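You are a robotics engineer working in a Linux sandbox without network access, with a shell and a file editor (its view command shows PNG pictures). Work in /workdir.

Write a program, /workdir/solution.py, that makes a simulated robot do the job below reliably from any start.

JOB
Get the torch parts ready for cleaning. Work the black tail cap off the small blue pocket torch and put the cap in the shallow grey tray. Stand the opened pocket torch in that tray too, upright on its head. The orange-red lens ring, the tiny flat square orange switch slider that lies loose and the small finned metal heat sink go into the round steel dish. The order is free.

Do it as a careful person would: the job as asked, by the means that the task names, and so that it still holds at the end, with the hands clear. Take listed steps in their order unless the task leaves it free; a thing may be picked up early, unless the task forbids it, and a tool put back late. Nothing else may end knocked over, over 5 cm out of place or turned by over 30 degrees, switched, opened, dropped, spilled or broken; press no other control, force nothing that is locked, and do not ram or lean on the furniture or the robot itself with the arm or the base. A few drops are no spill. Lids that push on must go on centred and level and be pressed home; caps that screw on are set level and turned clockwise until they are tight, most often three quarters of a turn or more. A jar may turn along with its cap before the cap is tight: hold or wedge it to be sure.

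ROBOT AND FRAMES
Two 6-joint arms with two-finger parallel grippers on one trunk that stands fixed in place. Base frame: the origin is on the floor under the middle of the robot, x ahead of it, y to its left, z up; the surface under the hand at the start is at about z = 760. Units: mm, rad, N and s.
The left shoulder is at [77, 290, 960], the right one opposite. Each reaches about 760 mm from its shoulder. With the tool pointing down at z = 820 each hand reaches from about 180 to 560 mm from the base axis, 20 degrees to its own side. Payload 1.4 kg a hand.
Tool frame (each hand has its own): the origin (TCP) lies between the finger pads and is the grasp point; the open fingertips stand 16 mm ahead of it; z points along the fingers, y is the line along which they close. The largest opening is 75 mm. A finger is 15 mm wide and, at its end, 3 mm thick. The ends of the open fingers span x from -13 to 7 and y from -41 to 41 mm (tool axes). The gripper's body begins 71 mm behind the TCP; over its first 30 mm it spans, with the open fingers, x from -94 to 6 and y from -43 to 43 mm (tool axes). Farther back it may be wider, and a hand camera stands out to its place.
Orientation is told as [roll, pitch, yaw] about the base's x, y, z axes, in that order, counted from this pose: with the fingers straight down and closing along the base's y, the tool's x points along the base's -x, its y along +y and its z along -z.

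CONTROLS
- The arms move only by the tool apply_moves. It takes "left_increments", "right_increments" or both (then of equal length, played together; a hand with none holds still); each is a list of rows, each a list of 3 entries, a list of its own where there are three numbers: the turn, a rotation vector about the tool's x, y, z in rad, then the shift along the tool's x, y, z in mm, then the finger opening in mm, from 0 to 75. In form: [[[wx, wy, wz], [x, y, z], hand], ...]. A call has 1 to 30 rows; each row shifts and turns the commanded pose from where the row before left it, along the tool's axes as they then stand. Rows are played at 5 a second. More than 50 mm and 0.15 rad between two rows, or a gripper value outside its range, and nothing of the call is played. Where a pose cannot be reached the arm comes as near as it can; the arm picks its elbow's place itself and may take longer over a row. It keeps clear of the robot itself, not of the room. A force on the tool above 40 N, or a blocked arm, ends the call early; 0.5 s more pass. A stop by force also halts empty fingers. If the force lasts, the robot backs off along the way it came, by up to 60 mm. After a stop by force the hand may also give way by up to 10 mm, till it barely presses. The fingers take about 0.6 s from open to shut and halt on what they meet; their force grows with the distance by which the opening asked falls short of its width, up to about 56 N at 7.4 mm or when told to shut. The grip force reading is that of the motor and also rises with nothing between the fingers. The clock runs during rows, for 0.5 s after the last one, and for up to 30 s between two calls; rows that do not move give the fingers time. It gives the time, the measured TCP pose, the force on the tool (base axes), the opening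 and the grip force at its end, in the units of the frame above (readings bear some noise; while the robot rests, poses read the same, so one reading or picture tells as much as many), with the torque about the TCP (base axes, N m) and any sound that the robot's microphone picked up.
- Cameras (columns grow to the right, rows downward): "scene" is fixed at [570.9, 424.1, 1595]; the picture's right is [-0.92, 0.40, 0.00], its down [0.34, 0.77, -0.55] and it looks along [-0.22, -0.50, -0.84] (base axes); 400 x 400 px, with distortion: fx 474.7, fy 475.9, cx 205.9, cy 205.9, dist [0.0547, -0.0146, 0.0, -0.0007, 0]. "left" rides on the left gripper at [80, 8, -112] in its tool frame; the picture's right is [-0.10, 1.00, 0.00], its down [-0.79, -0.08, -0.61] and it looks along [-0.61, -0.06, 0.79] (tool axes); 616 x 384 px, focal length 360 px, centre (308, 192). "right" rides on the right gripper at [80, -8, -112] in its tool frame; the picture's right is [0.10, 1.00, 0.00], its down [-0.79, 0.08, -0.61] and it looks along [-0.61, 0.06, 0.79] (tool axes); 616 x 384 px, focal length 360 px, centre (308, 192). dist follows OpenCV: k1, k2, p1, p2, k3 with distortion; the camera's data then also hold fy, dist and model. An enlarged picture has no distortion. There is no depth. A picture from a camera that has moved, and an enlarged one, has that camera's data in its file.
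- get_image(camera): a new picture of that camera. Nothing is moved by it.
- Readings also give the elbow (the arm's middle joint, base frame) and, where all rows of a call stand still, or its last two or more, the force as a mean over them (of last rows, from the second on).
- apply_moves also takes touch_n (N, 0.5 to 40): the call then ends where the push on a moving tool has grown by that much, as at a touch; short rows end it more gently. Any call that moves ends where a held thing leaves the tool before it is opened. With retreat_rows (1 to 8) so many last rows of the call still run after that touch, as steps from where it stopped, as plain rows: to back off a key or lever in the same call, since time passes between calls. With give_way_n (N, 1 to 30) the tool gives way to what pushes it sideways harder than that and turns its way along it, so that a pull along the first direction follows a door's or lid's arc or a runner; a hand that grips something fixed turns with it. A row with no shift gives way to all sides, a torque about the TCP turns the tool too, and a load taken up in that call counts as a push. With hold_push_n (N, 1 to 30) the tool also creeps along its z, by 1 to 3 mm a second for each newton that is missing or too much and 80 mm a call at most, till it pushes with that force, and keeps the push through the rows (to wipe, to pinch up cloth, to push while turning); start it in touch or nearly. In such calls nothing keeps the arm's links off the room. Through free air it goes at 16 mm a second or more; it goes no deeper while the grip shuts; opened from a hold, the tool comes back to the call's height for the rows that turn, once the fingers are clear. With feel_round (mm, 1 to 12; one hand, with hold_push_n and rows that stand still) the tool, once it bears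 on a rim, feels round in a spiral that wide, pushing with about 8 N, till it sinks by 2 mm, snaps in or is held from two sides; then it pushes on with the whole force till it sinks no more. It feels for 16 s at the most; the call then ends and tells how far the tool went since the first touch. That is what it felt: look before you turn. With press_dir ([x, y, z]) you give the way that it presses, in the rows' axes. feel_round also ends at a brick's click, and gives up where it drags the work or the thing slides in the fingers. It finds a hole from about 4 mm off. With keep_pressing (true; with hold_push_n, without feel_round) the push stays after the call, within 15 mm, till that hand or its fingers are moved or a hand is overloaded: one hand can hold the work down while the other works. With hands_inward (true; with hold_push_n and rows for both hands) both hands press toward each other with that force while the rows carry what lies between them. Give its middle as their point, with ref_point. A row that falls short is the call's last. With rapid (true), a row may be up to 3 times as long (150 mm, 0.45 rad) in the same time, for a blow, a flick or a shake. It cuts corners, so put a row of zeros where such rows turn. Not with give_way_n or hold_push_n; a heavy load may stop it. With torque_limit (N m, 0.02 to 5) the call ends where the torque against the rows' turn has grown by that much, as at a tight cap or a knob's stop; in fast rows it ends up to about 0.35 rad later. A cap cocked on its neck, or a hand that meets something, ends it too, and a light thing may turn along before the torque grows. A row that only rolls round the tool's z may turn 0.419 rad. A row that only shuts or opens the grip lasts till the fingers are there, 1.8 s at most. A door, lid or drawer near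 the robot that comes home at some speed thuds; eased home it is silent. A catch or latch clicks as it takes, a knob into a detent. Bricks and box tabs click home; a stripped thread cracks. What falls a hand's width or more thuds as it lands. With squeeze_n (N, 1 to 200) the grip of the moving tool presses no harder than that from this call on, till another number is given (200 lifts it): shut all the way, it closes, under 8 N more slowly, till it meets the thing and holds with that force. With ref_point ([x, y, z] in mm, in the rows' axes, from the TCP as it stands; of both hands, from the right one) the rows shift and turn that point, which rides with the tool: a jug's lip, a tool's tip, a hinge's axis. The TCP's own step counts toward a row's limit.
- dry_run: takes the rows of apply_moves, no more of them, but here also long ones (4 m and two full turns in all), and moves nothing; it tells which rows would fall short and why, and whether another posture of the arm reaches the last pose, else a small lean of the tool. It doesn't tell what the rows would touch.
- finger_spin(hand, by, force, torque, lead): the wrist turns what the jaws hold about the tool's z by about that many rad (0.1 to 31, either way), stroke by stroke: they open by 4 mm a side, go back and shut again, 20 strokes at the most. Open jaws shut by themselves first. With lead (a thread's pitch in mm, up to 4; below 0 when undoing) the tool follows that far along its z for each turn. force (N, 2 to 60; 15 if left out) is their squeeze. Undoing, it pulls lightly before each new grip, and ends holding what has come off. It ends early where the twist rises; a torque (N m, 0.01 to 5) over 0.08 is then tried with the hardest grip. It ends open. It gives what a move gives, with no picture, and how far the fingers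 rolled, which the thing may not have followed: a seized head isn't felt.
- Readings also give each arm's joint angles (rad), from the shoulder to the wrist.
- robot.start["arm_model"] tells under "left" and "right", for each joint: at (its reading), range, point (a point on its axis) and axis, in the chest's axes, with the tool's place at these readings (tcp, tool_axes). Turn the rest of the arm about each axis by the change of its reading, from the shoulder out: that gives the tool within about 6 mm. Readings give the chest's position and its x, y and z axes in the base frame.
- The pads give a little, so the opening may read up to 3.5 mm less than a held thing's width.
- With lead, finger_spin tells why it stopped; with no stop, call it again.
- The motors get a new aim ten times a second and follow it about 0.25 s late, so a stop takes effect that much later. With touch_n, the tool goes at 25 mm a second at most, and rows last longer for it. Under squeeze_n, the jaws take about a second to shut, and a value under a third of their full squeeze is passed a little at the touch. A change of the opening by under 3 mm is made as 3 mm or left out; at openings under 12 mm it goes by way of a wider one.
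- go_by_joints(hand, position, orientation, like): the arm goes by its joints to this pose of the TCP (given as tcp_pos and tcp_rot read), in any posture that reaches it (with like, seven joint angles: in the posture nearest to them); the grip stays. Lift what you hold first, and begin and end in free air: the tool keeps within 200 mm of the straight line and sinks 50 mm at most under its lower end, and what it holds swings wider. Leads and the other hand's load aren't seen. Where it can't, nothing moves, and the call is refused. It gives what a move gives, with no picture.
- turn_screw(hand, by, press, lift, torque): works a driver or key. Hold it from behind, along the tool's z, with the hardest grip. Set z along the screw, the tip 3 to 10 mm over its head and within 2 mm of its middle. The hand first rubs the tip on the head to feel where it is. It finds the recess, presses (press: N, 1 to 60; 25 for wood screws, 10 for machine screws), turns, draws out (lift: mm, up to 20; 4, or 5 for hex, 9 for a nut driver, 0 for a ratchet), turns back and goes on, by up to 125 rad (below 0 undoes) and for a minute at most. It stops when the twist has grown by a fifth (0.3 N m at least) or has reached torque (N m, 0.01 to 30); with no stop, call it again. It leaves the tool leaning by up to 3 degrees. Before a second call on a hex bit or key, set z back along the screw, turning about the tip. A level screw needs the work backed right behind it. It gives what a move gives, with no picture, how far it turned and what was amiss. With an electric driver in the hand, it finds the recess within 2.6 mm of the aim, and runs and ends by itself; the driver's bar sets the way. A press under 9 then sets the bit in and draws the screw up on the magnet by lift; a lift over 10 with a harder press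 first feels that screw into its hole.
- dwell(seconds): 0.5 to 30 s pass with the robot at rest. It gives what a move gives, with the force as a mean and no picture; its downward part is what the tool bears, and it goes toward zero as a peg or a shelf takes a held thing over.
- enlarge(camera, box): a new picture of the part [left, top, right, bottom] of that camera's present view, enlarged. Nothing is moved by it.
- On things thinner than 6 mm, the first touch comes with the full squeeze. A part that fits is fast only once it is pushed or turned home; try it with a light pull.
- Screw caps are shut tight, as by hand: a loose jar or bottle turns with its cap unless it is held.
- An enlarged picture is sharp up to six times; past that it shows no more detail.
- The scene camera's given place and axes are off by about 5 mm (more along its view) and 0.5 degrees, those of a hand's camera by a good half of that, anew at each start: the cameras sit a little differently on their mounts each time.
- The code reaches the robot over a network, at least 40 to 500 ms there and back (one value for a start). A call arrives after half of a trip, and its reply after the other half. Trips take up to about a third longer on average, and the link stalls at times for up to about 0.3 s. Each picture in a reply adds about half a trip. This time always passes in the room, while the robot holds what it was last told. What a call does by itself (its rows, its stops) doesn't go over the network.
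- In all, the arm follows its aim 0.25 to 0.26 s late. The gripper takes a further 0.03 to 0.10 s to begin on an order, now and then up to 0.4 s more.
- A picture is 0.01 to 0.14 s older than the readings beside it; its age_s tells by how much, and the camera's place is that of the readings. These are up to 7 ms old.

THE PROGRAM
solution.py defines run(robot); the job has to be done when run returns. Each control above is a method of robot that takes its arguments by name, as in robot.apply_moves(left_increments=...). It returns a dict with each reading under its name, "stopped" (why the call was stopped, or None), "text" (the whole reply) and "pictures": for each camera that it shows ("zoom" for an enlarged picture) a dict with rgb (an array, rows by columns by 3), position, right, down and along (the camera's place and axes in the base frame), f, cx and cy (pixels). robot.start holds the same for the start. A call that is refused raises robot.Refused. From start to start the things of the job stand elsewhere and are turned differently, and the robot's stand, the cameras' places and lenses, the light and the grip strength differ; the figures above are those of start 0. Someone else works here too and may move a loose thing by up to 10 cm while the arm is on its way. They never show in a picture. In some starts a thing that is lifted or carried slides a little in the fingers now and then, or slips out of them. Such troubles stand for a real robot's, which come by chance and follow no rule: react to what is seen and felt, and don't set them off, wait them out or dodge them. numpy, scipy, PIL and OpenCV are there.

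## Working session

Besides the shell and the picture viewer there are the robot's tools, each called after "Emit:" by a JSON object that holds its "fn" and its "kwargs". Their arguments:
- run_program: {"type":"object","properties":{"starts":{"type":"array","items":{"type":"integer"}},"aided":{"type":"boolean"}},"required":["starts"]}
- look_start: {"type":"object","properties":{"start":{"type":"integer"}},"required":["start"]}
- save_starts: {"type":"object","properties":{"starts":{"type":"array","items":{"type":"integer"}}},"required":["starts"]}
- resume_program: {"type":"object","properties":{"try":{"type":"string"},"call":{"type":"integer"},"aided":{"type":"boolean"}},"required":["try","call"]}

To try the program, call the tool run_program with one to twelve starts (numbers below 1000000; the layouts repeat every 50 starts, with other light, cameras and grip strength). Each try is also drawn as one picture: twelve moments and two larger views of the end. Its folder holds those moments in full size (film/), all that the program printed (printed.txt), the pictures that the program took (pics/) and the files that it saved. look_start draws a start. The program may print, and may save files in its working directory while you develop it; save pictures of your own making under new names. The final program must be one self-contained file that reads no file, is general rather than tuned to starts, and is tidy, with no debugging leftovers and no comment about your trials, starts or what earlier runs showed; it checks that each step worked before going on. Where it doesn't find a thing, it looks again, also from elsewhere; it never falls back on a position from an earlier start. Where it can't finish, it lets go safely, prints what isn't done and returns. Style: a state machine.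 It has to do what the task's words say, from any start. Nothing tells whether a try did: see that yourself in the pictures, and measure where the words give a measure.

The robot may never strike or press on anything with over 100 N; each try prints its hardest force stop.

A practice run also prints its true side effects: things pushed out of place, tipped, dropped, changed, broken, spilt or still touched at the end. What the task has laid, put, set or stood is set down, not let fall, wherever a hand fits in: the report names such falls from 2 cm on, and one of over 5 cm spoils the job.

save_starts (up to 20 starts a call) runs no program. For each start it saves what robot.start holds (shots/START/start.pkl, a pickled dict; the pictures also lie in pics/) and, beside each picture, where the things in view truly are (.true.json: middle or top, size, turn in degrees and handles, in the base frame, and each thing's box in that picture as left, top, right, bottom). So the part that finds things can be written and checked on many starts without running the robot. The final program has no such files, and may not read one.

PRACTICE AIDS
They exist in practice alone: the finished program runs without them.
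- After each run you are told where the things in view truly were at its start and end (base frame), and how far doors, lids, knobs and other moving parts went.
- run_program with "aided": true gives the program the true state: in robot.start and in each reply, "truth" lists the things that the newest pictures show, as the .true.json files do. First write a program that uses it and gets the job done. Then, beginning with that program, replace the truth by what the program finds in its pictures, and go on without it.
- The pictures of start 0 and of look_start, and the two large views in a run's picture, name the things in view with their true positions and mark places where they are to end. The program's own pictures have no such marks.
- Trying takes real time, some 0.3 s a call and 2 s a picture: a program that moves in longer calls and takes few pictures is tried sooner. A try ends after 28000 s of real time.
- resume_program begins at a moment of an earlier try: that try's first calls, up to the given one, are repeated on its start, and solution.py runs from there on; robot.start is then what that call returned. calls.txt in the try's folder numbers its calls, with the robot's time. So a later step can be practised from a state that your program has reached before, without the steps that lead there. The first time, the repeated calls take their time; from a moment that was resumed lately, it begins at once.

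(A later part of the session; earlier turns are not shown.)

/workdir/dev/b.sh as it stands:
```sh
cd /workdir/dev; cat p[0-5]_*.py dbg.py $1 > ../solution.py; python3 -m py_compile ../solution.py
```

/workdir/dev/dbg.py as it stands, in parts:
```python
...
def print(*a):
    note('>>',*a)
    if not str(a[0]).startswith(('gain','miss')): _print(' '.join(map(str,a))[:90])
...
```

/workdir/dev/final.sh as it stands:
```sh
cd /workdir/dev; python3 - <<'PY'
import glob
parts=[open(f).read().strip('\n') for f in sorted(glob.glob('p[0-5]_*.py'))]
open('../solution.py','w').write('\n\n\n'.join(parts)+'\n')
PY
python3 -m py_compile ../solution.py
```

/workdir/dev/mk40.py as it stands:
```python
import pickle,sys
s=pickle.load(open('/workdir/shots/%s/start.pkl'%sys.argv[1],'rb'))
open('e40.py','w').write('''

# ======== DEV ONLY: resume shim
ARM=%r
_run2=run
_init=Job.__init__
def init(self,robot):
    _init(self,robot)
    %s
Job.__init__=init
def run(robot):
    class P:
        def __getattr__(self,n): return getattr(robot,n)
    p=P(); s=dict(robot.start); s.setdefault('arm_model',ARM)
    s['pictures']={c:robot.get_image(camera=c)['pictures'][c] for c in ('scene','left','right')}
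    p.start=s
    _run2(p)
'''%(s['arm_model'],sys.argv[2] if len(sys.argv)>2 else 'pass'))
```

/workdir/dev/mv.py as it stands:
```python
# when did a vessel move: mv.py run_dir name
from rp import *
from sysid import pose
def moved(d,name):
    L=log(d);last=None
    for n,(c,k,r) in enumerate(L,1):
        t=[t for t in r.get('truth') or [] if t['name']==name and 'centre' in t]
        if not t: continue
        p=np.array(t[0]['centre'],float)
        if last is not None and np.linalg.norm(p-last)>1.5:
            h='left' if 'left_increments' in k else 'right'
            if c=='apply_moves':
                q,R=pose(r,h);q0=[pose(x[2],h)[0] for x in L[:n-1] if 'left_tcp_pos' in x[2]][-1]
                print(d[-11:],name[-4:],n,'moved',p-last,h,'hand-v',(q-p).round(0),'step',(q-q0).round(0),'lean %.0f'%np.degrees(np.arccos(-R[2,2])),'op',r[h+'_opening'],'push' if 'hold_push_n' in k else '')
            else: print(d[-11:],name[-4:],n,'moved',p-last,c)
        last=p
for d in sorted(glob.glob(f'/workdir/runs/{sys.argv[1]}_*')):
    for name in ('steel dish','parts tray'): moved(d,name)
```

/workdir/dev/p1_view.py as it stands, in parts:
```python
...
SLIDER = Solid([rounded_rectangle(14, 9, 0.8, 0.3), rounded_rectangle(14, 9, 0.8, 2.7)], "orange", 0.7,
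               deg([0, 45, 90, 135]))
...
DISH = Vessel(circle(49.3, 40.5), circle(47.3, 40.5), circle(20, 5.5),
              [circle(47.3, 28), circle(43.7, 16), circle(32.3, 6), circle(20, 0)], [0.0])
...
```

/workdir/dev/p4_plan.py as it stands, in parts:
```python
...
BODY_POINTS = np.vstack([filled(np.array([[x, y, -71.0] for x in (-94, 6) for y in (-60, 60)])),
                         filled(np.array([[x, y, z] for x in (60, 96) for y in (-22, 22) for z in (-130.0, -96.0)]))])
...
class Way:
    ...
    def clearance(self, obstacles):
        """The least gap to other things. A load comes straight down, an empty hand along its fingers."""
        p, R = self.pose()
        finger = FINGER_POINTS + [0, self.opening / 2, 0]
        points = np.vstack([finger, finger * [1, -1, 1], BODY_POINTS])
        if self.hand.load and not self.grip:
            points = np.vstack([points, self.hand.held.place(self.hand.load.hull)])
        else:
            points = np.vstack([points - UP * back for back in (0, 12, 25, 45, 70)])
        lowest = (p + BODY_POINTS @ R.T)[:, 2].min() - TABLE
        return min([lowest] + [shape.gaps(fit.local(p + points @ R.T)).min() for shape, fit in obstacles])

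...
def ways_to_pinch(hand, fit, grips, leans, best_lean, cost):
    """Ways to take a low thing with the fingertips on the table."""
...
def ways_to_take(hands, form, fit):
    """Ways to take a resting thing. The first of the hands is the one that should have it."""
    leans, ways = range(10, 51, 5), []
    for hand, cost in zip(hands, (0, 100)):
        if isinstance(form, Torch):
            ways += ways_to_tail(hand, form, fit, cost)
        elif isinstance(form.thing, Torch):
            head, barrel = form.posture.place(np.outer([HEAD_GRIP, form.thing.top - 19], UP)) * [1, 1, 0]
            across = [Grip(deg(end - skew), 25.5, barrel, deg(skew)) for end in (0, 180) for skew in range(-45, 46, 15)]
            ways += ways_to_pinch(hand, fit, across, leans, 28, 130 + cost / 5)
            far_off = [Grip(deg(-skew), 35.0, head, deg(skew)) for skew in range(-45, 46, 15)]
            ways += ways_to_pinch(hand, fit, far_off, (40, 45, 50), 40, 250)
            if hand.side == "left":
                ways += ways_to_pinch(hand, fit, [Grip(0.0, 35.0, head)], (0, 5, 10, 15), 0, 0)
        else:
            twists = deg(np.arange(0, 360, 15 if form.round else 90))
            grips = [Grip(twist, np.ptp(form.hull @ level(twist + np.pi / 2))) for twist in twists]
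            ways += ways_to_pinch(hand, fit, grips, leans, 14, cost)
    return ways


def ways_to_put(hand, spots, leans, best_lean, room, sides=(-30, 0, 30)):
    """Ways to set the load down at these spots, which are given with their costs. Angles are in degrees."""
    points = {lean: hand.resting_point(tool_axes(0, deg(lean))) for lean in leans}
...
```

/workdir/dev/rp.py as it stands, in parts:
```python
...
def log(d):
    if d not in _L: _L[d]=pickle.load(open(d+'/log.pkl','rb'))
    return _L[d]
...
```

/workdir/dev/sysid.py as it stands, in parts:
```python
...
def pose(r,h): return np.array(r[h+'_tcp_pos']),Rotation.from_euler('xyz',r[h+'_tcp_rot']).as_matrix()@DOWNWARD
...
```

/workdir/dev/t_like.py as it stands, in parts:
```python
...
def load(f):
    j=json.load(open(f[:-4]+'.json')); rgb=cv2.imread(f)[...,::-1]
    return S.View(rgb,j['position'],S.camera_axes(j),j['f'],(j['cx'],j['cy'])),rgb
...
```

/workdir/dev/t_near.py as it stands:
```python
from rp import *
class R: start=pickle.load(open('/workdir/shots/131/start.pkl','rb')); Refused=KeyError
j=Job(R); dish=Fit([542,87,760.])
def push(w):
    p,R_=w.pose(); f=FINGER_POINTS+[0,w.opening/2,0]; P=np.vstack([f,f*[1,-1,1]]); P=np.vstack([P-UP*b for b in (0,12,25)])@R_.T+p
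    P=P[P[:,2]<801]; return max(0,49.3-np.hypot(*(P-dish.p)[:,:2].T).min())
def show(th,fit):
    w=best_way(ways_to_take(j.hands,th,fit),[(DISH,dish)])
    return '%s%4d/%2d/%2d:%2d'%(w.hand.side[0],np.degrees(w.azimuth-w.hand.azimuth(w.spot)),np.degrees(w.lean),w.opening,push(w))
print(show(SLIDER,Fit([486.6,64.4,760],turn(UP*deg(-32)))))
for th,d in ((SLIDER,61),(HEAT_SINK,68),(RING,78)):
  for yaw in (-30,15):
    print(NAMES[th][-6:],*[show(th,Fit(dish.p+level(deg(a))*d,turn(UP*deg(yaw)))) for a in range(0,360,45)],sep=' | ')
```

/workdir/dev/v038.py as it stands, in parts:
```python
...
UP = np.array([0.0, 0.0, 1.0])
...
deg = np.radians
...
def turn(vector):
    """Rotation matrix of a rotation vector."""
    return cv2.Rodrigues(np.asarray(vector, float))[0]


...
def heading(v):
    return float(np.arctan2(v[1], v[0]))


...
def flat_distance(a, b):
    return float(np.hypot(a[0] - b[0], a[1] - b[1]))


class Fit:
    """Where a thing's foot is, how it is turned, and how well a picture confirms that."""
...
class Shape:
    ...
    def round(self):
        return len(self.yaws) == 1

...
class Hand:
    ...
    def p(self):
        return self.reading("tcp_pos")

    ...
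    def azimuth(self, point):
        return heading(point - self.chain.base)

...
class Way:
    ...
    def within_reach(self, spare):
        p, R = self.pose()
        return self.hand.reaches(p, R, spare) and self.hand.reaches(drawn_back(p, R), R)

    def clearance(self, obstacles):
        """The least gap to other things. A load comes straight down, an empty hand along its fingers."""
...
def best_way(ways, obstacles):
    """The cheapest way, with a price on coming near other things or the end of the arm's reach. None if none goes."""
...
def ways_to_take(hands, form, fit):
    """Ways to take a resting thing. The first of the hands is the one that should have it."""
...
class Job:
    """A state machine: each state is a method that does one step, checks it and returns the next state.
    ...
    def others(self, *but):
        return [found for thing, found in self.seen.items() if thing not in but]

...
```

```bash
cd /workdir/dev && cat > t_cmp.py <<'EOF'
import sys,pickle,json,glob,importlib.util,numpy as np
from multiprocessing import Pool
def mod(path,name):
    sp=importlib.util.spec_from_file_location(name,path); m=importlib.util.module_from_spec(sp); sp.loader.exec_module(m); return m
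A,B=mod('v038.py','a'),mod('../solution.py','b')
def one(s):
    out=[]
    st=pickle.load(open(f'/workdir/shots/{s}/start.pkl','rb'))
    T={t['name']:t for t in json.load(open(glob.glob(f'/workdir/shots/{s}/pics/*scene*.true.json')[0]))['things'] if 'centre' in t}
    res={}
    for m in (A,B):
        class R: start=st; Refused=KeyError
        j=m.Job(R)
        N={'pocket torch':m.CAPPED_TORCH,'parts tray':m.TRAY,'lens ring':m.RING,'steel dish':m.DISH,'switch cap':m.SLIDER,'used heat sink':m.HEAT_SINK}
        for n,th in N.items():
            if n in T: j.seen[th]=th,m.Fit([*T[n]['centre'][:2],760],m.turn(m.UP*m.deg(T[n]['yaw'])))
        for n in ('pocket torch','switch cap','used heat sink','lens ring'):
            th=N[n]
            if th not in j.seen: continue
            hands=j.hands if th in m.PARTS else j.hands[::-1]
            w=m.best_way(m.ways_to_take(hands,*j.seen[th]),j.others(th))
            res.setdefault(n,[]).append(w and '%s%d/%d/%d'%(w.hand.side[0],round(np.degrees(w.azimuth-w.hand.azimuth(w.spot))),round(np.degrees(w.lean)),w.opening))
            if m is A and m.DISH in j.seen: res[n].append(round(m.flat_distance(j.seen[th][1].p,j.seen[m.DISH][1].p)))
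            del j.seen[th]
    return [(s,n,v) for n,v in res.items() if v[0]!=v[-1]]
if __name__=='__main__':
    S=sorted(int(p.split('/')[-1]) for p in glob.glob('/workdir/shots/*'))
    for r in Pool(4).map(one,S):
        for x in r: print(x)
    print(len(S),'layouts')
EOF
time python3 t_cmp.py
```

```text
36 layouts
real	0m39.056s
user	1m17.107s
sys	0m0.226s
```

```bash
cd /workdir/dev && cat > t_near2.py <<'EOF'
exec(open('t_near.py').read().split('print(show')[0])
fit=Fit([486.6,64.4,760],turn(UP*deg(-32)))
rows=[]
for w in ways_to_take(j.hands,SLIDER,fit):
    c=w.clearance([(DISH,dish)])
    rows.append((w.cost+0.3*max(16-c,0)**2,w.hand.side[0],np.degrees(w.azimuth-w.hand.azimuth(w.spot)),np.degrees(w.lean),w.opening,c,push(w),w.within_reach(12),w.within_reach(45)))
for r in sorted(rows)[:14]: print('%5.0f %s %4.0f %2.0f %2.0f gap %5.1f push %4.1f %s %s'%r)
print(j.left.chain.limits)
EOF
python3 t_near2.py
```

```text
   99 l   -3 15 34 gap  -1.5 push 28.2 True True
  104 l   -3 20 34 gap  -1.5 push 24.4 True True
  108 l   -3 25 34 gap  -1.4 push 20.7 True True
  114 l   -3 30 34 gap  -1.5 push 19.4 True True
  118 l   -3 35 34 gap  -1.4 push 18.0 True True
  121 l  -93 15 39 gap  -1.5 push 15.6 False False
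  123 l   -3 40 34 gap  -1.4 push 16.5 True True
  124 l  -93 10 39 gap  -1.4 push 12.6 False False
  126 l  -93 20 39 gap  -1.5 push 18.5 False False
  126 l  -93 15 29 gap  -1.5 push 14.7 False False
  129 l   -3 45 34 gap  -1.5 push 14.8 True True
  129 l  -93 10 29 gap  -1.4 push 11.9 False False
  131 l  -93 25 39 gap  -1.5 push 21.8 False False
  131 l  -93 20 29 gap  -1.5 push 17.3 False False
[[-2.58  3.02]
 [-1.54  2.06]
 [ 0.03  3.05]
 [-1.54  1.54]
 [ 0.03  3.11]
 [-2.06  2.06]]
```

```bash
cd /workdir/dev && python3 - <<'PY'
s=open('p4_plan.py').read()
old="        points = np.vstack([finger, finger * [1, -1, 1], BODY_POINTS])\n"
new="        points = np.vstack([self.point, finger, finger * [1, -1, 1], BODY_POINTS])\n"
assert old in s
open('p4_plan.py','w').write(s.replace(old,new))
PY
sh final.sh; python3 t_near2.py | head -8; python3 t_near.py; python3 t_cmp.py
```

```text
  228 l   87 50 29 gap  -7.0 push  6.1 False False
  239 l   87 50 39 gap  -8.2 push  7.3 False False
  256 l   87 45 29 gap  -9.3 push  8.4 False False
  258 l   -3 50 24 gap -10.5 push  9.6 True True
  270 l   87 45 39 gap -10.6 push  9.7 False False
  280 l   -3 45 24 gap -12.2 push 11.2 True True
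  287 l  -93 10 29 gap -12.8 push 11.9 False False
  287 l   87 40 29 gap -11.6 push 10.7 False False
l  -3/50/23: 9
slider | l  -8/29/23:23 | l -12/25/23:15 | l -12/50/23: 9 | l  -8/50/33: 0 | l  -3/50/23: 2 | r  21/50/38: 0 | r  25/50/28: 2 | l  -4/25/33:13
slider | l  36/29/33:15 | l -57/35/28:15 | l -57/50/38: 0 | l -53/50/28: 2 | l  41/50/33: 0 | l  45/50/23: 2 | l  44/35/23:10 | l  40/40/23:24
t sink | l  -8/29/35:17 | l -12/50/35:13 | l  76/14/47: 5 | l  -9/45/45: 0 | l  -2/50/35: 0 | r  21/45/47: 0 | r  26/50/37: 0 | l  -3/29/45: 8
t sink | l  36/29/45: 8 | l -57/50/37: 7 | l -58/45/47: 0 | l -54/50/37: 0 | l  42/45/45: 0 | l  46/50/35: 0 | l  45/50/35: 8 | l -48/35/47:21
s ring | l  20/35/75: 0 | l  46/29/75: 0 | l -74/25/75: 0 | l -24/20/75: 0 | l  27/20/75: 0 | l  62/40/75: 0 | l -43/29/75: 0 | l -18/35/75: 0
s ring | l  20/35/75: 0 | l  46/29/75: 0 | l -74/25/75: 0 | l -24/20/75: 0 | l  27/20/75: 0 | l  62/40/75: 0 | l -43/29/75: 0 | l -18/35/75: 0
36 layouts
```

```bash
cd /workdir/dev; python3 mk40.py 131 "self.torch=OPEN_TORCH; self.placed={CAP,OPEN_TORCH}"; sh b.sh e40.py; echo built
```

```text
built
```

Emit:
{"fn": "resume_program", "kwargs": {"try": "039_start131", "call": 122, "aided": true}}

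```text
start 131: the program ran to its end; ended at 973 s after 601 calls; force stops 0; side effects: slider cap on the floor; picture: runs/045_start131/film.png
truly, at the start (base frame, mm): pocket torch middle [409.0, 6.0, 798.0], turned 144.0 degrees; parts tray top [508.0, -333.0, 764.0], turned 39.0 degrees; lens ring middle [389.0, 126.0, 765.0], turned 29.0 degrees; steel dish middle [542.0, 147.0, 781.0], turned -8.0 degrees; switch cap middle [498.0, 68.0, 761.0], turned 147.0 degrees; used heat sink middle [468.0, 239.0, 766.0], turned 172.0 degrees; torch tail cap middle [409.0, 6.0, 844.0], turned 144.0 degrees; pocket torch switch middle [418.0, 18.0, 802.0], slid to -0.0 (shut 0.0, open 6.0); parts tray middle [508.0, -333.0, 772.0], turned 39.0 degrees
truly, at the end (base frame, mm): pocket torch middle [539.0, -305.0, 802.0], turned 107.0 degrees; parts tray top [511.0, -327.0, 764.0], turned 38.0 degrees; lens ring middle [575.0, 92.0, 785.0], turned 45.0 degrees; steel dish middle [568.0, 92.0, 781.0], turned 2.0 degrees; used heat sink middle [561.0, 94.0, 773.0], turned 158.0 degrees; torch tail cap middle [472.0, -353.0, 772.0], turned 94.0 degrees; parts tray middle [511.0, -327.0, 772.0], turned 38.0 degrees
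truly, parts that move: pocket torch switch slides from 0 (shut) to 6 (open) mm: -0 at the start, -0 to -0 on the way, -0 at the end; treble knob turns from -135 (shut) to 135 (open) degrees: 50 at the start, 50 to 50 on the way, 50 at the end; bass knob turns from -135 (shut) to 135 (open) degrees: -0 at the start, -0 to -0 on the way, -0 at the end; volume knob turns from 0 (shut) to 270 (open) degrees: 70 at the start, 70 to 70 on the way, 70 at the end; red clip jaw turns from 0 (shut) to 14 (open) degrees: -0 at the start, -0 to -0 on the way, -0 at the end; phone power button slides from 0 (shut) to 0 (open) mm: -0 at the start, -0 to -0 on the way, -0 at the end
take: the steel dish has been moved
take: the left fingers shut to 0.0 mm instead of 9
take: the left arm was stopped: stopped in row 1 (left hand): the held thing left the tool
search: the switch slider is not to be seen
search: the switch slider is not to be seen
not done: the switch slider is not in the steel dish, or was not seen there
```

```bash
cd /workdir/dev && cat tr.sh handpics.py; ls ../runs/045_start131 ../runs/045_start131/pics | head -30; wc -l ../runs/045_start131/calls.txt; cat > sl.py <<'EOF'
from rp import *
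from sysid import pose
L=log(sys.argv[1]); last=None; name=sys.argv[2]
a,b=int(sys.argv[3]),int(sys.argv[4])
for n,(c,k,r) in enumerate(L,1):
    if not a<=n<=b: continue
    t=[t['centre'] for t in r.get('truth') or [] if t['name']==name and 'centre' in t]
    d=[t['centre'] for t in r.get('truth') or [] if t['name']=='steel dish' and 'centre' in t]
    if c=='apply_moves':
        h='left' if 'left_increments' in k else 'right'
        q,R=pose(r,h)
        print(n,h[0],q.round(0),'lean %.0f az %.0f'%(np.degrees(np.arccos(-R[2,2])),np.degrees(heading(R[:,2]-R[:,0]))),'op',r[h+'_opening'],'P' if 'hold_push_n' in k else '',t[:1],d[:1],(r.get('stopped') or '')[:40])
EOF
python3 sl.py ../runs/045_start131 "switch cap" 1 130
```

```text
# usage: tr.sh run start [from to]
grep -v '^[0-9]*     [lr] ' /workdir/runs/$(printf %03d $1)_start$2/trace.txt | awk -v a=${3:-0} -v b=${4:-99999} '$1>=a&&$1<=b' | sed 's/array//g; s/[][(),'"'"']//g; s/  */ /g' | cut -c1-150
import glob,json,sys
d='/workdir/runs/%s/pics/'%sys.argv[1]
sc=json.load(open(sorted(glob.glob(d+'*_scene.json'))[0]))['position']
out=[]
for f in sorted(glob.glob(d+'*.png')):
    j=json.load(open(f[:-4]+'.json'))
    if abs(j['position'][2]-sc[2])>3 or 'scene' in f: out.append(f.split('/')[-1][:-4].replace('_zoom','')+('' if 'scene' in f or len(sys.argv)<3 else str([round(v) for v in j['position']]).replace(' ','')))
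print(*out)
../runs/045_start131:
calls.txt
dbg
film
film.png
log.pkl
pics
printed.txt
solution.py
trace.txt

../runs/045_start131/pics:
152_scene.json
152_scene.png
153_left.json
153_left.png
154_right.json
154_right.png
155_zoom.json
155_zoom.png
156_zoom.json
156_zoom.png
157_scene.json
157_scene.png
158_zoom.json
158_zoom.png
159_zoom.json
159_zoom.png
160_zoom.json
160_zoom.png
723 ../runs/045_start131/calls.txt
21 l [452.  83. 897.] lean 15 az -27 op 24.1  [[498.0, 68.0, 761.0]] [[542.0, 147.0, 781.0]] 
23 l [488.  81. 825.] lean 15 az -32 op 24.1  [[498.0, 68.0, 761.0]] [[553.0, 91.0, 781.0]] 
25 l [488.  80. 826.] lean 15 az -32 op 43.9  [] [[553.0, 91.0, 781.0]] 
26 l [477.  88. 873.] lean 14 az -32 op 43.9  [] [[553.0, 91.0, 781.0]] 
27 l [476.  88. 894.] lean 14 az -32 op 43.9  [] [[553.0, 91.0, 781.0]] 
28 l [236. 402. 981.] lean 1 az 29 op 43.9  [] [[553.0, 91.0, 781.0]] 
47 l [257. 192. 999.] lean 0 az -29 op 43.9  [] [[553.0, 91.0, 781.0]] 
48 r [ 259. -191. 1000.] lean 0 az 29 op 58.5  [] [[553.0, 91.0, 781.0]] 
66 l [478. 114. 920.] lean 15 az -24 op 75.0  [] [[553.0, 91.0, 781.0]] 
69 l [305. 130. 993.] lean 0 az -0 op 75.0  [[498.0, 68.0, 761.0]] [[553.0, 91.0, 781.0]] 
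73 l [227. 400. 982.] lean 0 az 31 op 75.0  [[498.0, 68.0, 761.0]] [[553.0, 91.0, 781.0]] 
74 r [ 232. -400.  982.] lean 0 az -30 op 58.5  [[498.0, 68.0, 761.0]] [[553.0, 91.0, 781.0]] 
75 l [358. 148. 897.] lean 46 az -32 op 24.1  [[498.0, 68.0, 761.0]] [[553.0, 91.0, 781.0]] 
77 l [435. 111. 818.] lean 49 az -32 op 24.1  [[498.0, 68.0, 761.0]] [[553.0, 91.0, 781.0]] 
80 l [475.  87. 791.] lean 50 az -32 op 24.1  [[498.0, 68.0, 761.0]] [[553.0, 91.0, 781.0]] 
83 l [500.  68. 779.] lean 50 az -32 op 24.1  [[498.0, 68.0, 761.0]] [[564.0, 91.0, 781.0]] 
84 l [500.  68. 776.] lean 50 az -33 op 24.1  [[498.0, 68.0, 761.0]] [[565.0, 91.0, 781.0]] 
85 l [501.  67. 770.] lean 50 az -32 op 24.1 P [[498.0, 68.0, 761.0]] [[565.0, 91.0, 781.0]] 
86 l [502.  67. 770.] lean 50 az -32 op 24.1 P [[498.0, 68.0, 761.0]] [[565.0, 91.0, 781.0]] 
88 l [502.  67. 770.] lean 50 az -32 op 0.0  [[498.0, 68.0, 761.0]] [[565.0, 91.0, 781.0]] 
89 l [502.  67. 771.] lean 50 az -32 op 20.0  [[498.0, 68.0, 761.0]] [[565.0, 91.0, 781.0]] 
90 l [468.  90. 795.] lean 50 az -33 op 20.0  [[498.0, 68.0, 761.0]] [[565.0, 91.0, 781.0]] 
91 l [468.  89. 892.] lean 50 az -33 op 20.0  [[498.0, 68.0, 761.0]] [[565.0, 91.0, 781.0]] 
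92 l [232. 399. 980.] lean 1 az 29 op 20.0  [[498.0, 68.0, 761.0]] [[565.0, 91.0, 781.0]] 
111 l [ 261.  193. 1002.] lean 0 az -28 op 20.0  [[498.0, 68.0, 761.0]] [[565.0, 91.0, 781.0]] 
112 r [ 260. -191.  999.] lean 0 az 28 op 58.5  [[498.0, 68.0, 761.0]] [[565.0, 91.0, 781.0]] 
130 r [ 232. -399.  981.] lean 0 az -30 op 58.5  [[498.0, 68.0, 761.0]] [[565.0, 91.0, 781.0]] 
```

```bash
cd /workdir/dev && python3 sl.py ../runs/045_start131 "switch cap" 131 215 | cut -c1-140
```

```text
131 l [420. 241. 901.] lean 16 az -8 op 45.0  [[498.0, 68.0, 761.0]] [[565.0, 91.0, 781.0]] 
133 l [443. 246. 832.] lean 14 az -8 op 45.0  [[498.0, 68.0, 761.0]] [[565.0, 91.0, 781.0]] 
136 l [464. 241. 811.] lean 16 az -8 op 45.0  [[498.0, 68.0, 761.0]] [[565.0, 91.0, 781.0]] 
139 l [460. 240. 783.] lean 14 az -8 op 45.0  [[498.0, 68.0, 761.0]] [[565.0, 91.0, 781.0]] 
140 l [467. 239. 787.] lean 15 az -8 op 45.0  [[498.0, 68.0, 761.0]] [[565.0, 91.0, 781.0]] 
141 l [466. 239. 783.] lean 15 az -8 op 45.0  [[498.0, 68.0, 761.0]] [[565.0, 91.0, 781.0]] 
142 l [466. 239. 775.] lean 15 az -8 op 45.0 P [[498.0, 68.0, 761.0]] [[565.0, 91.0, 781.0]] 
143 l [466. 239. 775.] lean 15 az -8 op 45.0 P [[498.0, 68.0, 761.0]] [[565.0, 91.0, 781.0]] 
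145 l [468. 239. 775.] lean 16 az -8 op 19.4  [[498.0, 68.0, 761.0]] [[565.0, 91.0, 781.0]] 
146 l [468. 239. 808.] lean 15 az -8 op 19.4  [[498.0, 68.0, 761.0]] [[565.0, 91.0, 781.0]] 
147 l [468. 240. 894.] lean 15 az -8 op 19.4  [[498.0, 68.0, 761.0]] [[565.0, 91.0, 781.0]] 
148 l [502. 110. 927.] lean 21 az -23 op 19.4  [[498.0, 68.0, 761.0]] [[565.0, 91.0, 781.0]] 
150 l [552.  97. 842.] lean 20 az -23 op 19.4  [[498.0, 68.0, 761.0]] [[565.0, 91.0, 781.0]] 
153 l [557.  97. 803.] lean 20 az -24 op 19.4  [[498.0, 68.0, 761.0]] [[565.0, 91.0, 781.0]] 
154 l [559.  98. 792.] lean 20 az -24 op 19.4  [[498.0, 68.0, 761.0]] [[565.0, 91.0, 781.0]] 
155 l [558.  98. 783.] lean 20 az -23 op 19.4 P [[498.0, 68.0, 761.0]] [[565.0, 91.0, 781.0]] 
156 l [558.  98. 783.] lean 20 az -23 op 19.4 P [[498.0, 68.0, 761.0]] [[565.0, 91.0, 781.0]] 
157 l [558.  98. 782.] lean 20 az -23 op 28.3  [[498.0, 68.0, 761.0]] [[565.0, 91.0, 781.0]] 
158 l [560.  97. 833.] lean 20 az -23 op 28.3  [[498.0, 68.0, 761.0]] [[565.0, 91.0, 781.0]] 
159 l [538. 107. 893.] lean 19 az -23 op 74.9  [[498.0, 68.0, 761.0]] [[565.0, 91.0, 781.0]] 
160 l [491. 116. 917.] lean 15 az -23 op 74.9  [[498.0, 68.0, 761.0]] [[565.0, 91.0, 781.0]] 
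163 l [231. 400. 985.] lean 1 az 30 op 74.9  [[498.0, 68.0, 761.0]] [[565.0, 91.0, 781.0]] 
188 l [258. 193. 999.] lean 1 az -29 op 74.9  [[498.0, 68.0, 761.0]] [[565.0, 91.0, 781.0]] 
189 r [ 259. -191. 1000.] lean 1 az 29 op 58.5  [[498.0, 68.0, 761.0]] [[565.0, 91.0, 781.0]] 
214 r [ 232. -400.  982.] lean 1 az -30 op 58.5  [[498.0, 68.0, 761.0]] [[565.0, 91.0, 781.0]] 
215 l [346. 143. 899.] lean 15 az -35 op 74.9  [[498.0, 68.0, 761.0]] [[565.0, 91.0, 781.0]] 
```

View /workdir/runs/045_start131/film.png

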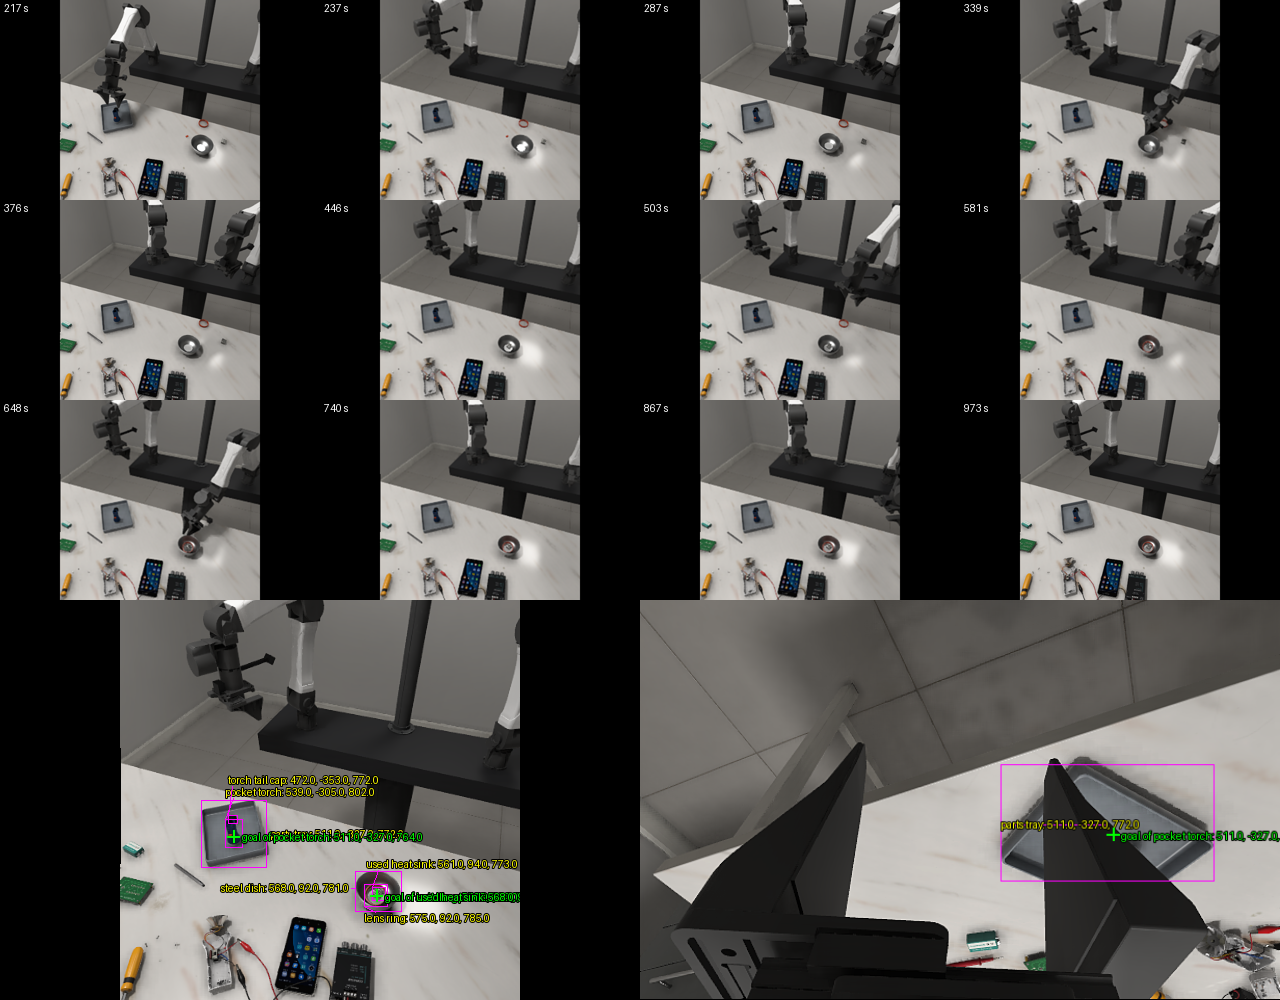

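```bash
cd /workdir/dev && python3 sl.py ../runs/045_start131 "switch cap" 216 380 | cut -c1-150 | awk 'NR>22'
```

```text
302 l [489. 113. 916.] lean 14 az -23 op 74.8  [[498.0, 68.0, 761.0]] [[565.0, 92.0, 781.0]] 
305 l [306. 131. 995.] lean 0 az -0 op 74.8  [[498.0, 68.0, 761.0]] [[565.0, 92.0, 781.0]] 
309 l [227. 400. 981.] lean 1 az 31 op 74.8  [[498.0, 68.0, 761.0]] [[565.0, 92.0, 781.0]] 
310 r [ 232. -401.  981.] lean 1 az -30 op 58.5  [[498.0, 68.0, 761.0]] [[565.0, 92.0, 781.0]] 
311 l [360. 146. 896.] lean 46 az -32 op 23.9  [[498.0, 68.0, 761.0]] [[565.0, 92.0, 781.0]] 
313 l [437. 110. 817.] lean 49 az -32 op 23.9  [[498.0, 68.0, 761.0]] [[565.0, 92.0, 781.0]] 
316 l [473.  88. 792.] lean 50 az -32 op 23.9  [[498.0, 68.0, 761.0]] [[565.0, 92.0, 781.0]] 
319 l [502.  66. 778.] lean 50 az -32 op 23.9  [[498.0, 68.0, 761.0]] [[565.0, 92.0, 781.0]] 
320 l [503.  66. 775.] lean 50 az -32 op 23.9  [[498.0, 68.0, 761.0]] [[566.0, 92.0, 781.0]] 
321 l [504.  65. 770.] lean 51 az -32 op 23.9 P [[498.0, 68.0, 761.0]] [[567.0, 92.0, 781.0]] 
322 l [506.  64. 769.] lean 51 az -32 op 23.8 P [[498.0, 68.0, 761.0]] [[568.0, 92.0, 781.0]] 
324 l [505.  65. 776.] lean 51 az -32 op 23.9  [[498.0, 68.0, 761.0]] [[568.0, 92.0, 781.0]] 
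325 l [504.  65. 780.] lean 51 az -32 op 23.9  [[498.0, 68.0, 761.0]] [[568.0, 92.0, 781.0]] 
326 l [498.  71. 779.] lean 50 az -34 op 23.9  [[498.0, 68.0, 761.0]] [[568.0, 92.0, 781.0]] 
327 l [497.  71. 775.] lean 50 az -34 op 23.9  [[498.0, 68.0, 761.0]] [[568.0, 92.0, 781.0]] 
328 l [497.  71. 770.] lean 50 az -34 op 23.9 P [[498.0, 68.0, 761.0]] [[568.0, 92.0, 781.0]] 
329 l [499.  70. 769.] lean 51 az -34 op 23.9 P [[498.0, 68.0, 761.0]] [[568.0, 92.0, 781.0]] 
331 l [501.  67. 770.] lean 52 az -34 op 0.0  [[-416.0, 508.0, 24.0]] [[568.0, 92.0, 781.0]] stopped in row 1 (left hand): the held t
332 l [501.  66. 770.] lean 52 az -34 op 20.0  [[-469.0, 658.0, 1.0]] [[568.0, 92.0, 781.0]] 
333 l [472.  87. 809.] lean 52 az -34 op 20.0  [[-469.0, 658.0, 1.0]] [[568.0, 92.0, 781.0]] 
334 l [474.  87. 894.] lean 52 az -34 op 20.0  [[-469.0, 658.0, 1.0]] [[568.0, 92.0, 781.0]] 
335 l [232. 398. 980.] lean 1 az 29 op 20.0  [[-469.0, 658.0, 1.0]] [[568.0, 92.0, 781.0]] 
363 l [ 259.  192. 1002.] lean 0 az -29 op 20.0  [[-469.0, 658.0, 1.0]] [[568.0, 92.0, 781.0]] 
364 r [ 259. -191. 1000.] lean 0 az 29 op 58.5  [[-469.0, 658.0, 1.0]] [[568.0, 92.0, 781.0]] 
```

```bash
cd /workdir/dev; sed 's/ if v\[0\]!=v\[-1\]\]/ if n!="pocket torch" and (v[0]!=v[-1] or int(v[0].split("\/")[1])>=30)]/' t_cmp.py > t_cmp2.py; sh final.sh; python3 t_cmp2.py
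```

```text
(1, 'used heat sink', ['l11/30/45', 129, 'l11/30/45'])
(5, 'used heat sink', ['l-29/30/47', 166, 'l-29/30/47'])
(12, 'used heat sink', ['l-14/30/35', 99, 'l-14/30/35'])
(14, 'lens ring', ['l0/40/75', 185, 'l0/40/75'])
(17, 'lens ring', ['l4/30/75', 180, 'l4/30/75'])
(19, 'used heat sink', ['l-32/45/45', 160, 'l-32/45/45'])
(19, 'lens ring', ['l-3/40/75', 224, 'l-3/40/75'])
(29, 'used heat sink', ['l16/30/47', 150, 'l16/30/47'])
(42, 'lens ring', ['l14/30/75', 122, 'l14/30/75'])
(119, 'used heat sink', ['l-32/45/45', 160, 'l-32/45/45'])
(119, 'lens ring', ['l-3/40/75', 224, 'l-3/40/75'])
36 layouts
```

```bash
cd /workdir/dev && python3 - <<'PY'
s=open('p4_plan.py').read()
old="""            ways += ways_to_pinch(hand, fit, grips, leans, 14, cost)
    return ways
"""
new="""            ways += ways_to_pinch(hand, fit, grips, leans, 14, cost)
    if form is SLIDER:  # leaning fingers meet so thin a thing with a corner only, and may shoot it away
        for way in ways:
            way.cost += 1000 * max(way.lean - deg(25), 0)
    return ways
"""
assert old in s
open('p4_plan.py','w').write(s.replace(old,new))
PY
sh final.sh; python3 t_near.py | head -3
```

```text
l  -3/25/23:16
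slider | l  -8/25/23:16 | l -12/25/23:15 | l -12/25/23:14 | l  -8/25/33: 8 | l  -3/25/23:13 | l   0/25/23:10 | r  25/29/28:11 | l  -4/25/33:13
slider | l  36/29/33:15 | l  32/20/23:13 | l -57/25/38: 8 | l  36/25/23:14 | l  41/25/33: 8 | l  45/25/23:13 | l  44/25/23:10 | l  40/35/23:24
```

Emit:
{"fn": "save_starts", "kwargs": {"starts": [30,31,32,33,34,35,36,37,38,39,43,44,45,46,47,48,49]}}

```text
shots/30: start.pkl, pics/000_scene.true.json, pics/000_right.true.json, pics/000_left.true.json
shots/31: start.pkl, pics/000_scene.true.json, pics/000_right.true.json, pics/000_left.true.json
shots/32: start.pkl, pics/000_scene.true.json, pics/000_right.true.json, pics/000_left.true.json
shots/33: start.pkl, pics/000_scene.true.json, pics/000_right.true.json, pics/000_left.true.json
shots/34: start.pkl, pics/000_scene.true.json, pics/000_right.true.json, pics/000_left.true.json
shots/35: start.pkl, pics/000_scene.true.json, pics/000_right.true.json, pics/000_left.true.json
shots/36: start.pkl, pics/000_scene.true.json, pics/000_right.true.json, pics/000_left.true.json
shots/37: start.pkl, pics/000_scene.true.json, pics/000_right.true.json, pics/000_left.true.json
shots/38: start.pkl, pics/000_scene.true.json, pics/000_right.true.json, pics/000_left.true.json
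shots/39: start.pkl, pics/000_scene.true.json, pics/000_right.true.json, pics/000_left.true.json
shots/43: start.pkl, pics/000_scene.true.json, pics/000_right.true.json, pics/000_left.true.json
shots/44: start.pkl, pics/000_scene.true.json, pics/000_right.true.json, pics/000_left.true.json
shots/45: start.pkl, pics/000_scene.true.json, pics/000_right.true.json, pics/000_left.true.json
shots/46: start.pkl, pics/000_scene.true.json, pics/000_right.true.json, pics/000_left.true.json
shots/47: start.pkl, pics/000_scene.true.json, pics/000_right.true.json, pics/000_left.true.json
shots/48: start.pkl, pics/000_scene.true.json, pics/000_right.true.json, pics/000_left.true.json
shots/49: start.pkl, pics/000_scene.true.json, pics/000_right.true.json, pics/000_left.true.json
```

```bash
cd /workdir/dev && python3 t_cmp.py; python3 mk40.py 131 "self.torch=OPEN_TORCH; self.placed={CAP,OPEN_TORCH}"; sh b.sh e40.py; echo built
```

```text
(32, 'switch cap', ['l6/30/28', 110, 'l6/25/38'])
(33, 'switch cap', ['l30/40/33', 112, 'l30/30/33'])
(37, 'switch cap', ['l28/30/33', 87, 'l28/25/33'])
(46, 'switch cap', ['l-66/45/33', 68, 'l24/25/28'])
53 layouts
built
```

Emit:
{"fn": "resume_program", "kwargs": {"try": "039_start131", "call": 122, "aided": true}}

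```text
start 131: the program ran to its end; ended at 549 s after 243 calls; force stops 0; side effects: wash dish was pushed out of place; picture: runs/047_start131/film.png
truly, at the start (base frame, mm): pocket torch middle [409.0, 6.0, 798.0], turned 144.0 degrees; parts tray top [508.0, -333.0, 764.0], turned 39.0 degrees; lens ring middle [389.0, 126.0, 765.0], turned 29.0 degrees; steel dish middle [542.0, 147.0, 781.0], turned -8.0 degrees; switch cap middle [498.0, 68.0, 761.0], turned 147.0 degrees; used heat sink middle [468.0, 239.0, 766.0], turned 172.0 degrees; torch tail cap middle [409.0, 6.0, 844.0], turned 144.0 degrees; pocket torch switch middle [418.0, 18.0, 802.0], slid to -0.0 (shut 0.0, open 6.0); parts tray middle [508.0, -333.0, 772.0], turned 39.0 degrees
truly, at the end (base frame, mm): pocket torch middle [539.0, -305.0, 802.0], turned 107.0 degrees; lens ring middle [582.0, 92.0, 789.0], turned 44.0 degrees; steel dish middle [571.0, 96.0, 781.0], turned 3.0 degrees; switch cap middle [587.0, 92.0, 768.0], turned 155.0 degrees; used heat sink middle [585.0, 91.0, 777.0], turned 156.0 degrees; torch tail cap middle [472.0, -353.0, 772.0], turned 94.0 degrees; parts tray middle [511.0, -327.0, 772.0], turned 38.0 degrees; pocket torch switch middle [553.0, -300.0, 806.0], slid to -0.0 (shut 0.0, open 6.0)
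truly, parts that move: pocket torch switch slides from 0 (shut) to 6 (open) mm: -0 at the start, -0 to -0 on the way, -0 at the end; treble knob turns from -135 (shut) to 135 (open) degrees: 50 at the start, 50 to 50 on the way, 50 at the end; bass knob turns from -135 (shut) to 135 (open) degrees: -0 at the start, -0 to -0 on the way, -0 at the end; volume knob turns from 0 (shut) to 270 (open) degrees: 70 at the start, 70 to 70 on the way, 70 at the end; red clip jaw turns from 0 (shut) to 14 (open) degrees: -0 at the start, -0 to -0 on the way, -0 at the end; phone power button slides from 0 (shut) to 0 (open) mm: -0 at the start, -0 to -0 on the way, -0 at the end
take: the steel dish has been moved
```

```bash
cd /workdir/dev && ls ../runs | tail -12; for r in 042 043 044 045 047; do echo == $r; python3 mv.py $r 2>&1 | cut -c1-170 | head -14; done
```

```text
039_start133
039_start134
039_start135
039_start136
039_start137
039_start138
041_start131
042_start131
043_start131
044_start131
045_start131
047_start131
== 042
Traceback (most recent call last):
  File "/workdir/dev/mv.py", line 18, in <module>
    for name in ('steel dish','parts tray'): moved(d,name)
                                             ~~~~~^^^^^^^^
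  File "/workdir/dev/mv.py", line 5, in moved
    L=log(d);last=None
  File "/workdir/dev/rp.py", line 33, in log
    if d not in _L: _L[d]=pickle.load(open(d+'/log.pkl','rb'))
                                      ~~~~^^^^^^^^^^^^^^^^^^^
FileNotFoundError: [Errno 2] No such file or directory: '/workdir/runs/042_start131/log.pkl'
== 043
43_start131 dish 23 moved [ 11. -56.   0.] left hand-v [-66. -10.  47.] step [ 36.  -3. -69.] lean 15 op 24.1 
== 044
44_start131 dish 23 moved [ 11. -56.   0.] left hand-v [-66. -10.  47.] step [ 36.  -2. -68.] lean 15 op 24.1 
44_start131 dish 80 moved [4. 5. 0.] left hand-v [-62. -29.  20.] step [  2.   5. -30.] lean 15 op 39.0 
44_start131 dish 83 moved [19. 17.  3.] left hand-v [-76. -39.   1.] step [  5.   7. -16.] lean 15 op 39.0 
44_start131 dish 84 moved [-4.  3. -3.] left hand-v [-72. -42.  -0.] step [-0.  0. -4.] lean 15 op 39.0 
44_start131 dish 134 moved [ 1. -2.  0.] left hand-v [ 6. -2.  0.] step [ 2. -1. -0.] lean 26 op 22.1 
44_start131 dish 191 moved [ 2. -2.  0.] left hand-v [-8. 10.  1.] step [ 3. -0. -1.] lean 21 op 28.3 
== 045
45_start131 dish 23 moved [ 11. -56.   0.] left hand-v [-65. -10.  44.] step [ 36.  -3. -71.] lean 15 op 24.1 
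45_start131 dish 83 moved [11.  0.  0.] left hand-v [-64. -23.  -2.] step [ 25. -19. -12.] lean 50 op 24.1 
== 047
47_start131 dish 23 moved [ 11. -56.   0.] left hand-v [-65. -11.  47.] step [ 38.  -3. -68.] lean 15 op 24.1 
47_start131 dish 83 moved [13.  4.  0.] left hand-v [-70. -25.   1.] step [ 11.  -9. -15.] lean 25 op 24.1 
47_start131 dish 84 moved [2. 1. 0.] left hand-v [-68. -24.   0.] step [ 4.  1. -0.] lean 25 op 24.1 
```

```bash
cd /workdir/runs && grep -rl "side effect" . 2>/dev/null | head; ls 047_start131; head -5 047_start131/calls.txt | cut -c1-200; ls -d */log.pkl | wc -l; cd ../dev; cat > jumps.py <<'EOF'
from rp import *
import rp
for f in sorted(glob.glob('/workdir/runs/*/log.pkl')):
    try: L=pickle.load(open(f,'rb'))
    except Exception as e: continue
    for name in ('steel dish','parts tray'):
        P=[np.array(t['centre'][:2],float) for c,k,r in L for t in (r.get('truth') or []) if t['name']==name and 'centre' in t]
        if len(P)<2: continue
        P=np.array(P); st=np.linalg.norm(np.diff(P,axis=0),axis=1)
        if np.linalg.norm(P[-1]-P[0])>22: print(f.split('/')[-2],name,'net %.0f'%np.linalg.norm(P[-1]-P[0]),'largest step %.0f'%st.max(),'at',st.argmax(),'of',len(P))
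EOF
python3 jumps.py
```

```text
calls.txt
dbg
film
film.png
log.pkl
pics
printed.txt
solution.py
trace.txt
1 0.3 s enlarge
2 1.0 s enlarge
3 5.6 s apply_moves
4 10.0 s apply_moves
5 10.6 s get_image
112
024_start21 parts tray net 91 largest step 100 at 59 of 305
025_start22 steel dish net 56 largest step 63 at 20 of 379
041_start131 steel dish net 55 largest step 51 at 21 of 173
043_start131 steel dish net 58 largest step 57 at 21 of 261
044_start131 steel dish net 50 largest step 57 at 21 of 283
045_start131 steel dish net 61 largest step 57 at 21 of 598
047_start131 steel dish net 59 largest step 57 at 21 of 240
```

```bash
cd /workdir/dev && cat > jumps2.py <<'EOF'
exec(open('mv.py').read().split('for d in sorted')[0].replace('>1.5','>0.5'))
for d,name in (('024_start21','parts tray'),('025_start22','steel dish'),('041_start131','steel dish'),('043_start131','steel dish'),('045_start131','steel dish'),('047_start131','steel dish')):
    print('==',d); moved('/workdir/runs/'+d,name)
EOF
python3 jumps2.py | cut -c12-130
```

```text
t21
 tray 54 moved [1. 0. 0.] right hand-v [-17. 120.   7.] step [ 2.  0. -1.] lean 25 op 74.9 push
 tray 56 moved [-12.   7.   0.] right hand-v [ -0. 113.   7.] step [ 5. -0. -0.] lean 26 op 29.0 
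 tray 59 moved [-9.  1. 26.] right hand-v [  2. 112.   9.] step [-7.  1. 28.] lean 24 op 28.4 
 tray 60 moved [-1.  0. 86.] right hand-v [  3. 112.   9.] step [-0. -0. 86.] lean 24 op 28.4 
 tray 61 moved [  0. 100. -29.] right hand-v [  8. 111.  10.] step [  4.  99. -28.] lean 25 op 28.1 
 tray 62 moved [  0.  -1. -58.] right hand-v [  8. 110.   9.] step [  0.  -2. -59.] lean 25 op 28.1 
 tray 63 moved [ -1.  -1. -14.] right hand-v [  9. 111.   9.] step [ -0.  -1. -14.] lean 25 op 28.1 
 tray 64 moved [ 2.  0. -9.] right hand-v [  9. 111.   8.] step [ 2.  1. -9.] lean 26 op 27.7 push
 tray 65 moved [ 3.  2. -2.] right hand-v [  9. 110.   8.] step [ 4.  1. -2.] lean 27 op 27.4 push
 tray 66 moved [1. 0. 0.] right hand-v [  8. 110.   8.] step [0. 0. 0.] lean 27 op 27.1 push
 tray 67 moved [  2. -11.   0.] right hand-v [ 10. 123.   9.] step [3. 2. 0.] lean 27 op 53.1 
 tray 93 moved [1. 0. 0.] left hand-v [-79. 139.  15.] step [ 0.  0. -5.] lean 15 op 60.1 
 tray 94 moved [ 1. -1.  0.] left hand-v [-80. 138.  12.] step [ 1. -2. -3.] lean 15 op 60.1 push
 tray 95 moved [ 1. -1.  0.] left hand-v [-80. 138.   8.] step [ 0. -2. -4.] lean 15 op 60.1 push
 tray 96 moved [1. 0. 0.] left hand-v [-81. 137.   6.] step [ 0. -0. -2.] lean 15 op 60.1 push
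 tray 147 moved [ 1. -4.  0.] right hand-v [-11. -46.   8.] step [ 0. -0.  1.] lean 10 op 43.9 
t22
 dish 22 moved [10. 62.  0.] right hand-v [-116.  -48.   70.] step [ 14.   4. -29.] lean 41 op 75.1 
 dish 265 moved [1. 0. 0.] left hand-v [  7. -10.  14.] step [ 1. -0. -9.] lean 41 op 7.8 push
 dish 266 moved [ 2. -1.  0.] left hand-v [  8. -10.  14.] step [ 3. -1. -0.] lean 41 op 7.8 push
 dish 308 moved [ 3. -1.  0.] left hand-v [ 0. -9. 14.] step [ 3. -1.  0.] lean 41 op 19.4 push
 dish 353 moved [ 3. -1.  0.] left hand-v [ 10. -12.  30.] step [ 2. -1. -2.] lean 42 op 49.6 push
 dish 354 moved [ 1. -1.  0.] left hand-v [ 11. -12.  30.] step [ 2. -0. -0.] lean 43 op 49.6 push
 dish 355 moved [ 2. -4.  0.] left hand-v [10. -8. 32.] step [1. 0. 2.] lean 43 op 58.6 
 dish 356 moved [ 0. -2.  0.] left hand-v [-3. -4. 60.] step [-13.   2.  28.] lean 40 op 58.6 
t131
 dish 23 moved [ 25. -45.   1.] left hand-v [-72. -28.  13.] step [  44.   -9. -102.] lean 15 op 24.1 
 dish 24 moved [ 1. -1. -1.] enlarge
 dish 25 moved [1. 0. 0.] left hand-v [-69. -30.   0.] step [  5.  -2. -14.] lean 15 op 24.1 
 dish 26 moved [1. 1. 0.] left hand-v [-70. -30.  -4.] step [-1.  0. -4.] lean 15 op 24.1 
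 dish 27 moved [1. 0. 0.] left hand-v [-71. -31.  -5.] step [-0. -0. -1.] lean 15 op 24.1 push
 dish 41 moved [1. 0. 0.] left hand-v [3. 2. 1.] step [ 2. -1. -0.] lean 26 op 8.1 push
 dish 140 moved [1. 0. 0.] left hand-v [ 0. -0.  8.] step [-3.  0. -8.] lean 26 op 58.6 
t131
 dish 23 moved [ 11. -56.   0.] left hand-v [-66. -10.  47.] step [ 36.  -3. -69.] lean 15 op 24.1 
 dish 99 moved [ 0. -1.  0.] left hand-v [-5.  9.  1.] step [ 1.  0. -1.] lean 20 op 28.3 
t131
 dish 23 moved [ 11. -56.   0.] left hand-v [-65. -10.  44.] step [ 36.  -3. -71.] lean 15 op 24.1 
 dish 83 moved [11.  0.  0.] left hand-v [-64. -23.  -2.] step [ 25. -19. -12.] lean 50 op 24.1 
 dish 84 moved [1. 0. 0.] left hand-v [-64. -23.  -5.] step [ 1. -0. -3.] lean 50 op 24.1 
 dish 240 moved [1. 1. 0.] left hand-v [0. 2. 9.] step [-1.  0. -4.] lean 26 op 58.8 
 dish 241 moved [-1.  0.  0.] left hand-v [ 1.  3. 61.] step [-1.  0. 52.] lean 24 op 58.8 
 dish 320 moved [1. 0. 0.] left hand-v [-63. -26.  -6.] step [ 1. -0. -3.] lean 50 op 23.9 
 dish 321 moved [1. 0. 0.] left hand-v [-63. -27. -11.] step [ 1. -1. -6.] lean 51 op 23.9 push
 dish 322 moved [1. 0. 0.] left hand-v [-62. -28. -12.] step [ 2. -1. -0.] lean 51 op 23.8 push
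t131
 dish 23 moved [ 11. -56.   0.] left hand-v [-65. -11.  47.] step [ 38.  -3. -68.] lean 15 op 24.1 
 dish 80 moved [1. 0. 0.] left hand-v [-68. -12.  16.] step [ 12.  -7. -31.] lean 25 op 24.1 
 dish 83 moved [13.  4.  0.] left hand-v [-70. -25.   1.] step [ 11.  -9. -15.] lean 25 op 24.1 
 dish 84 moved [2. 1. 0.] left hand-v [-68. -24.   0.] step [ 4.  1. -0.] lean 25 op 24.1 
 dish 85 moved [1. 0. 0.] left hand-v [-69. -24.  -2.] step [ 0. -0. -3.] lean 25 op 24.1 
 dish 86 moved [1. 1. 0.] left hand-v [-69. -26.  -7.] step [ 1. -0. -4.] lean 25 op 24.1 push
 dish 102 moved [ 0. -1.  0.] left hand-v [8. 1. 0.] step [ 0.  0. -0.] lean 26 op 16.9 
```

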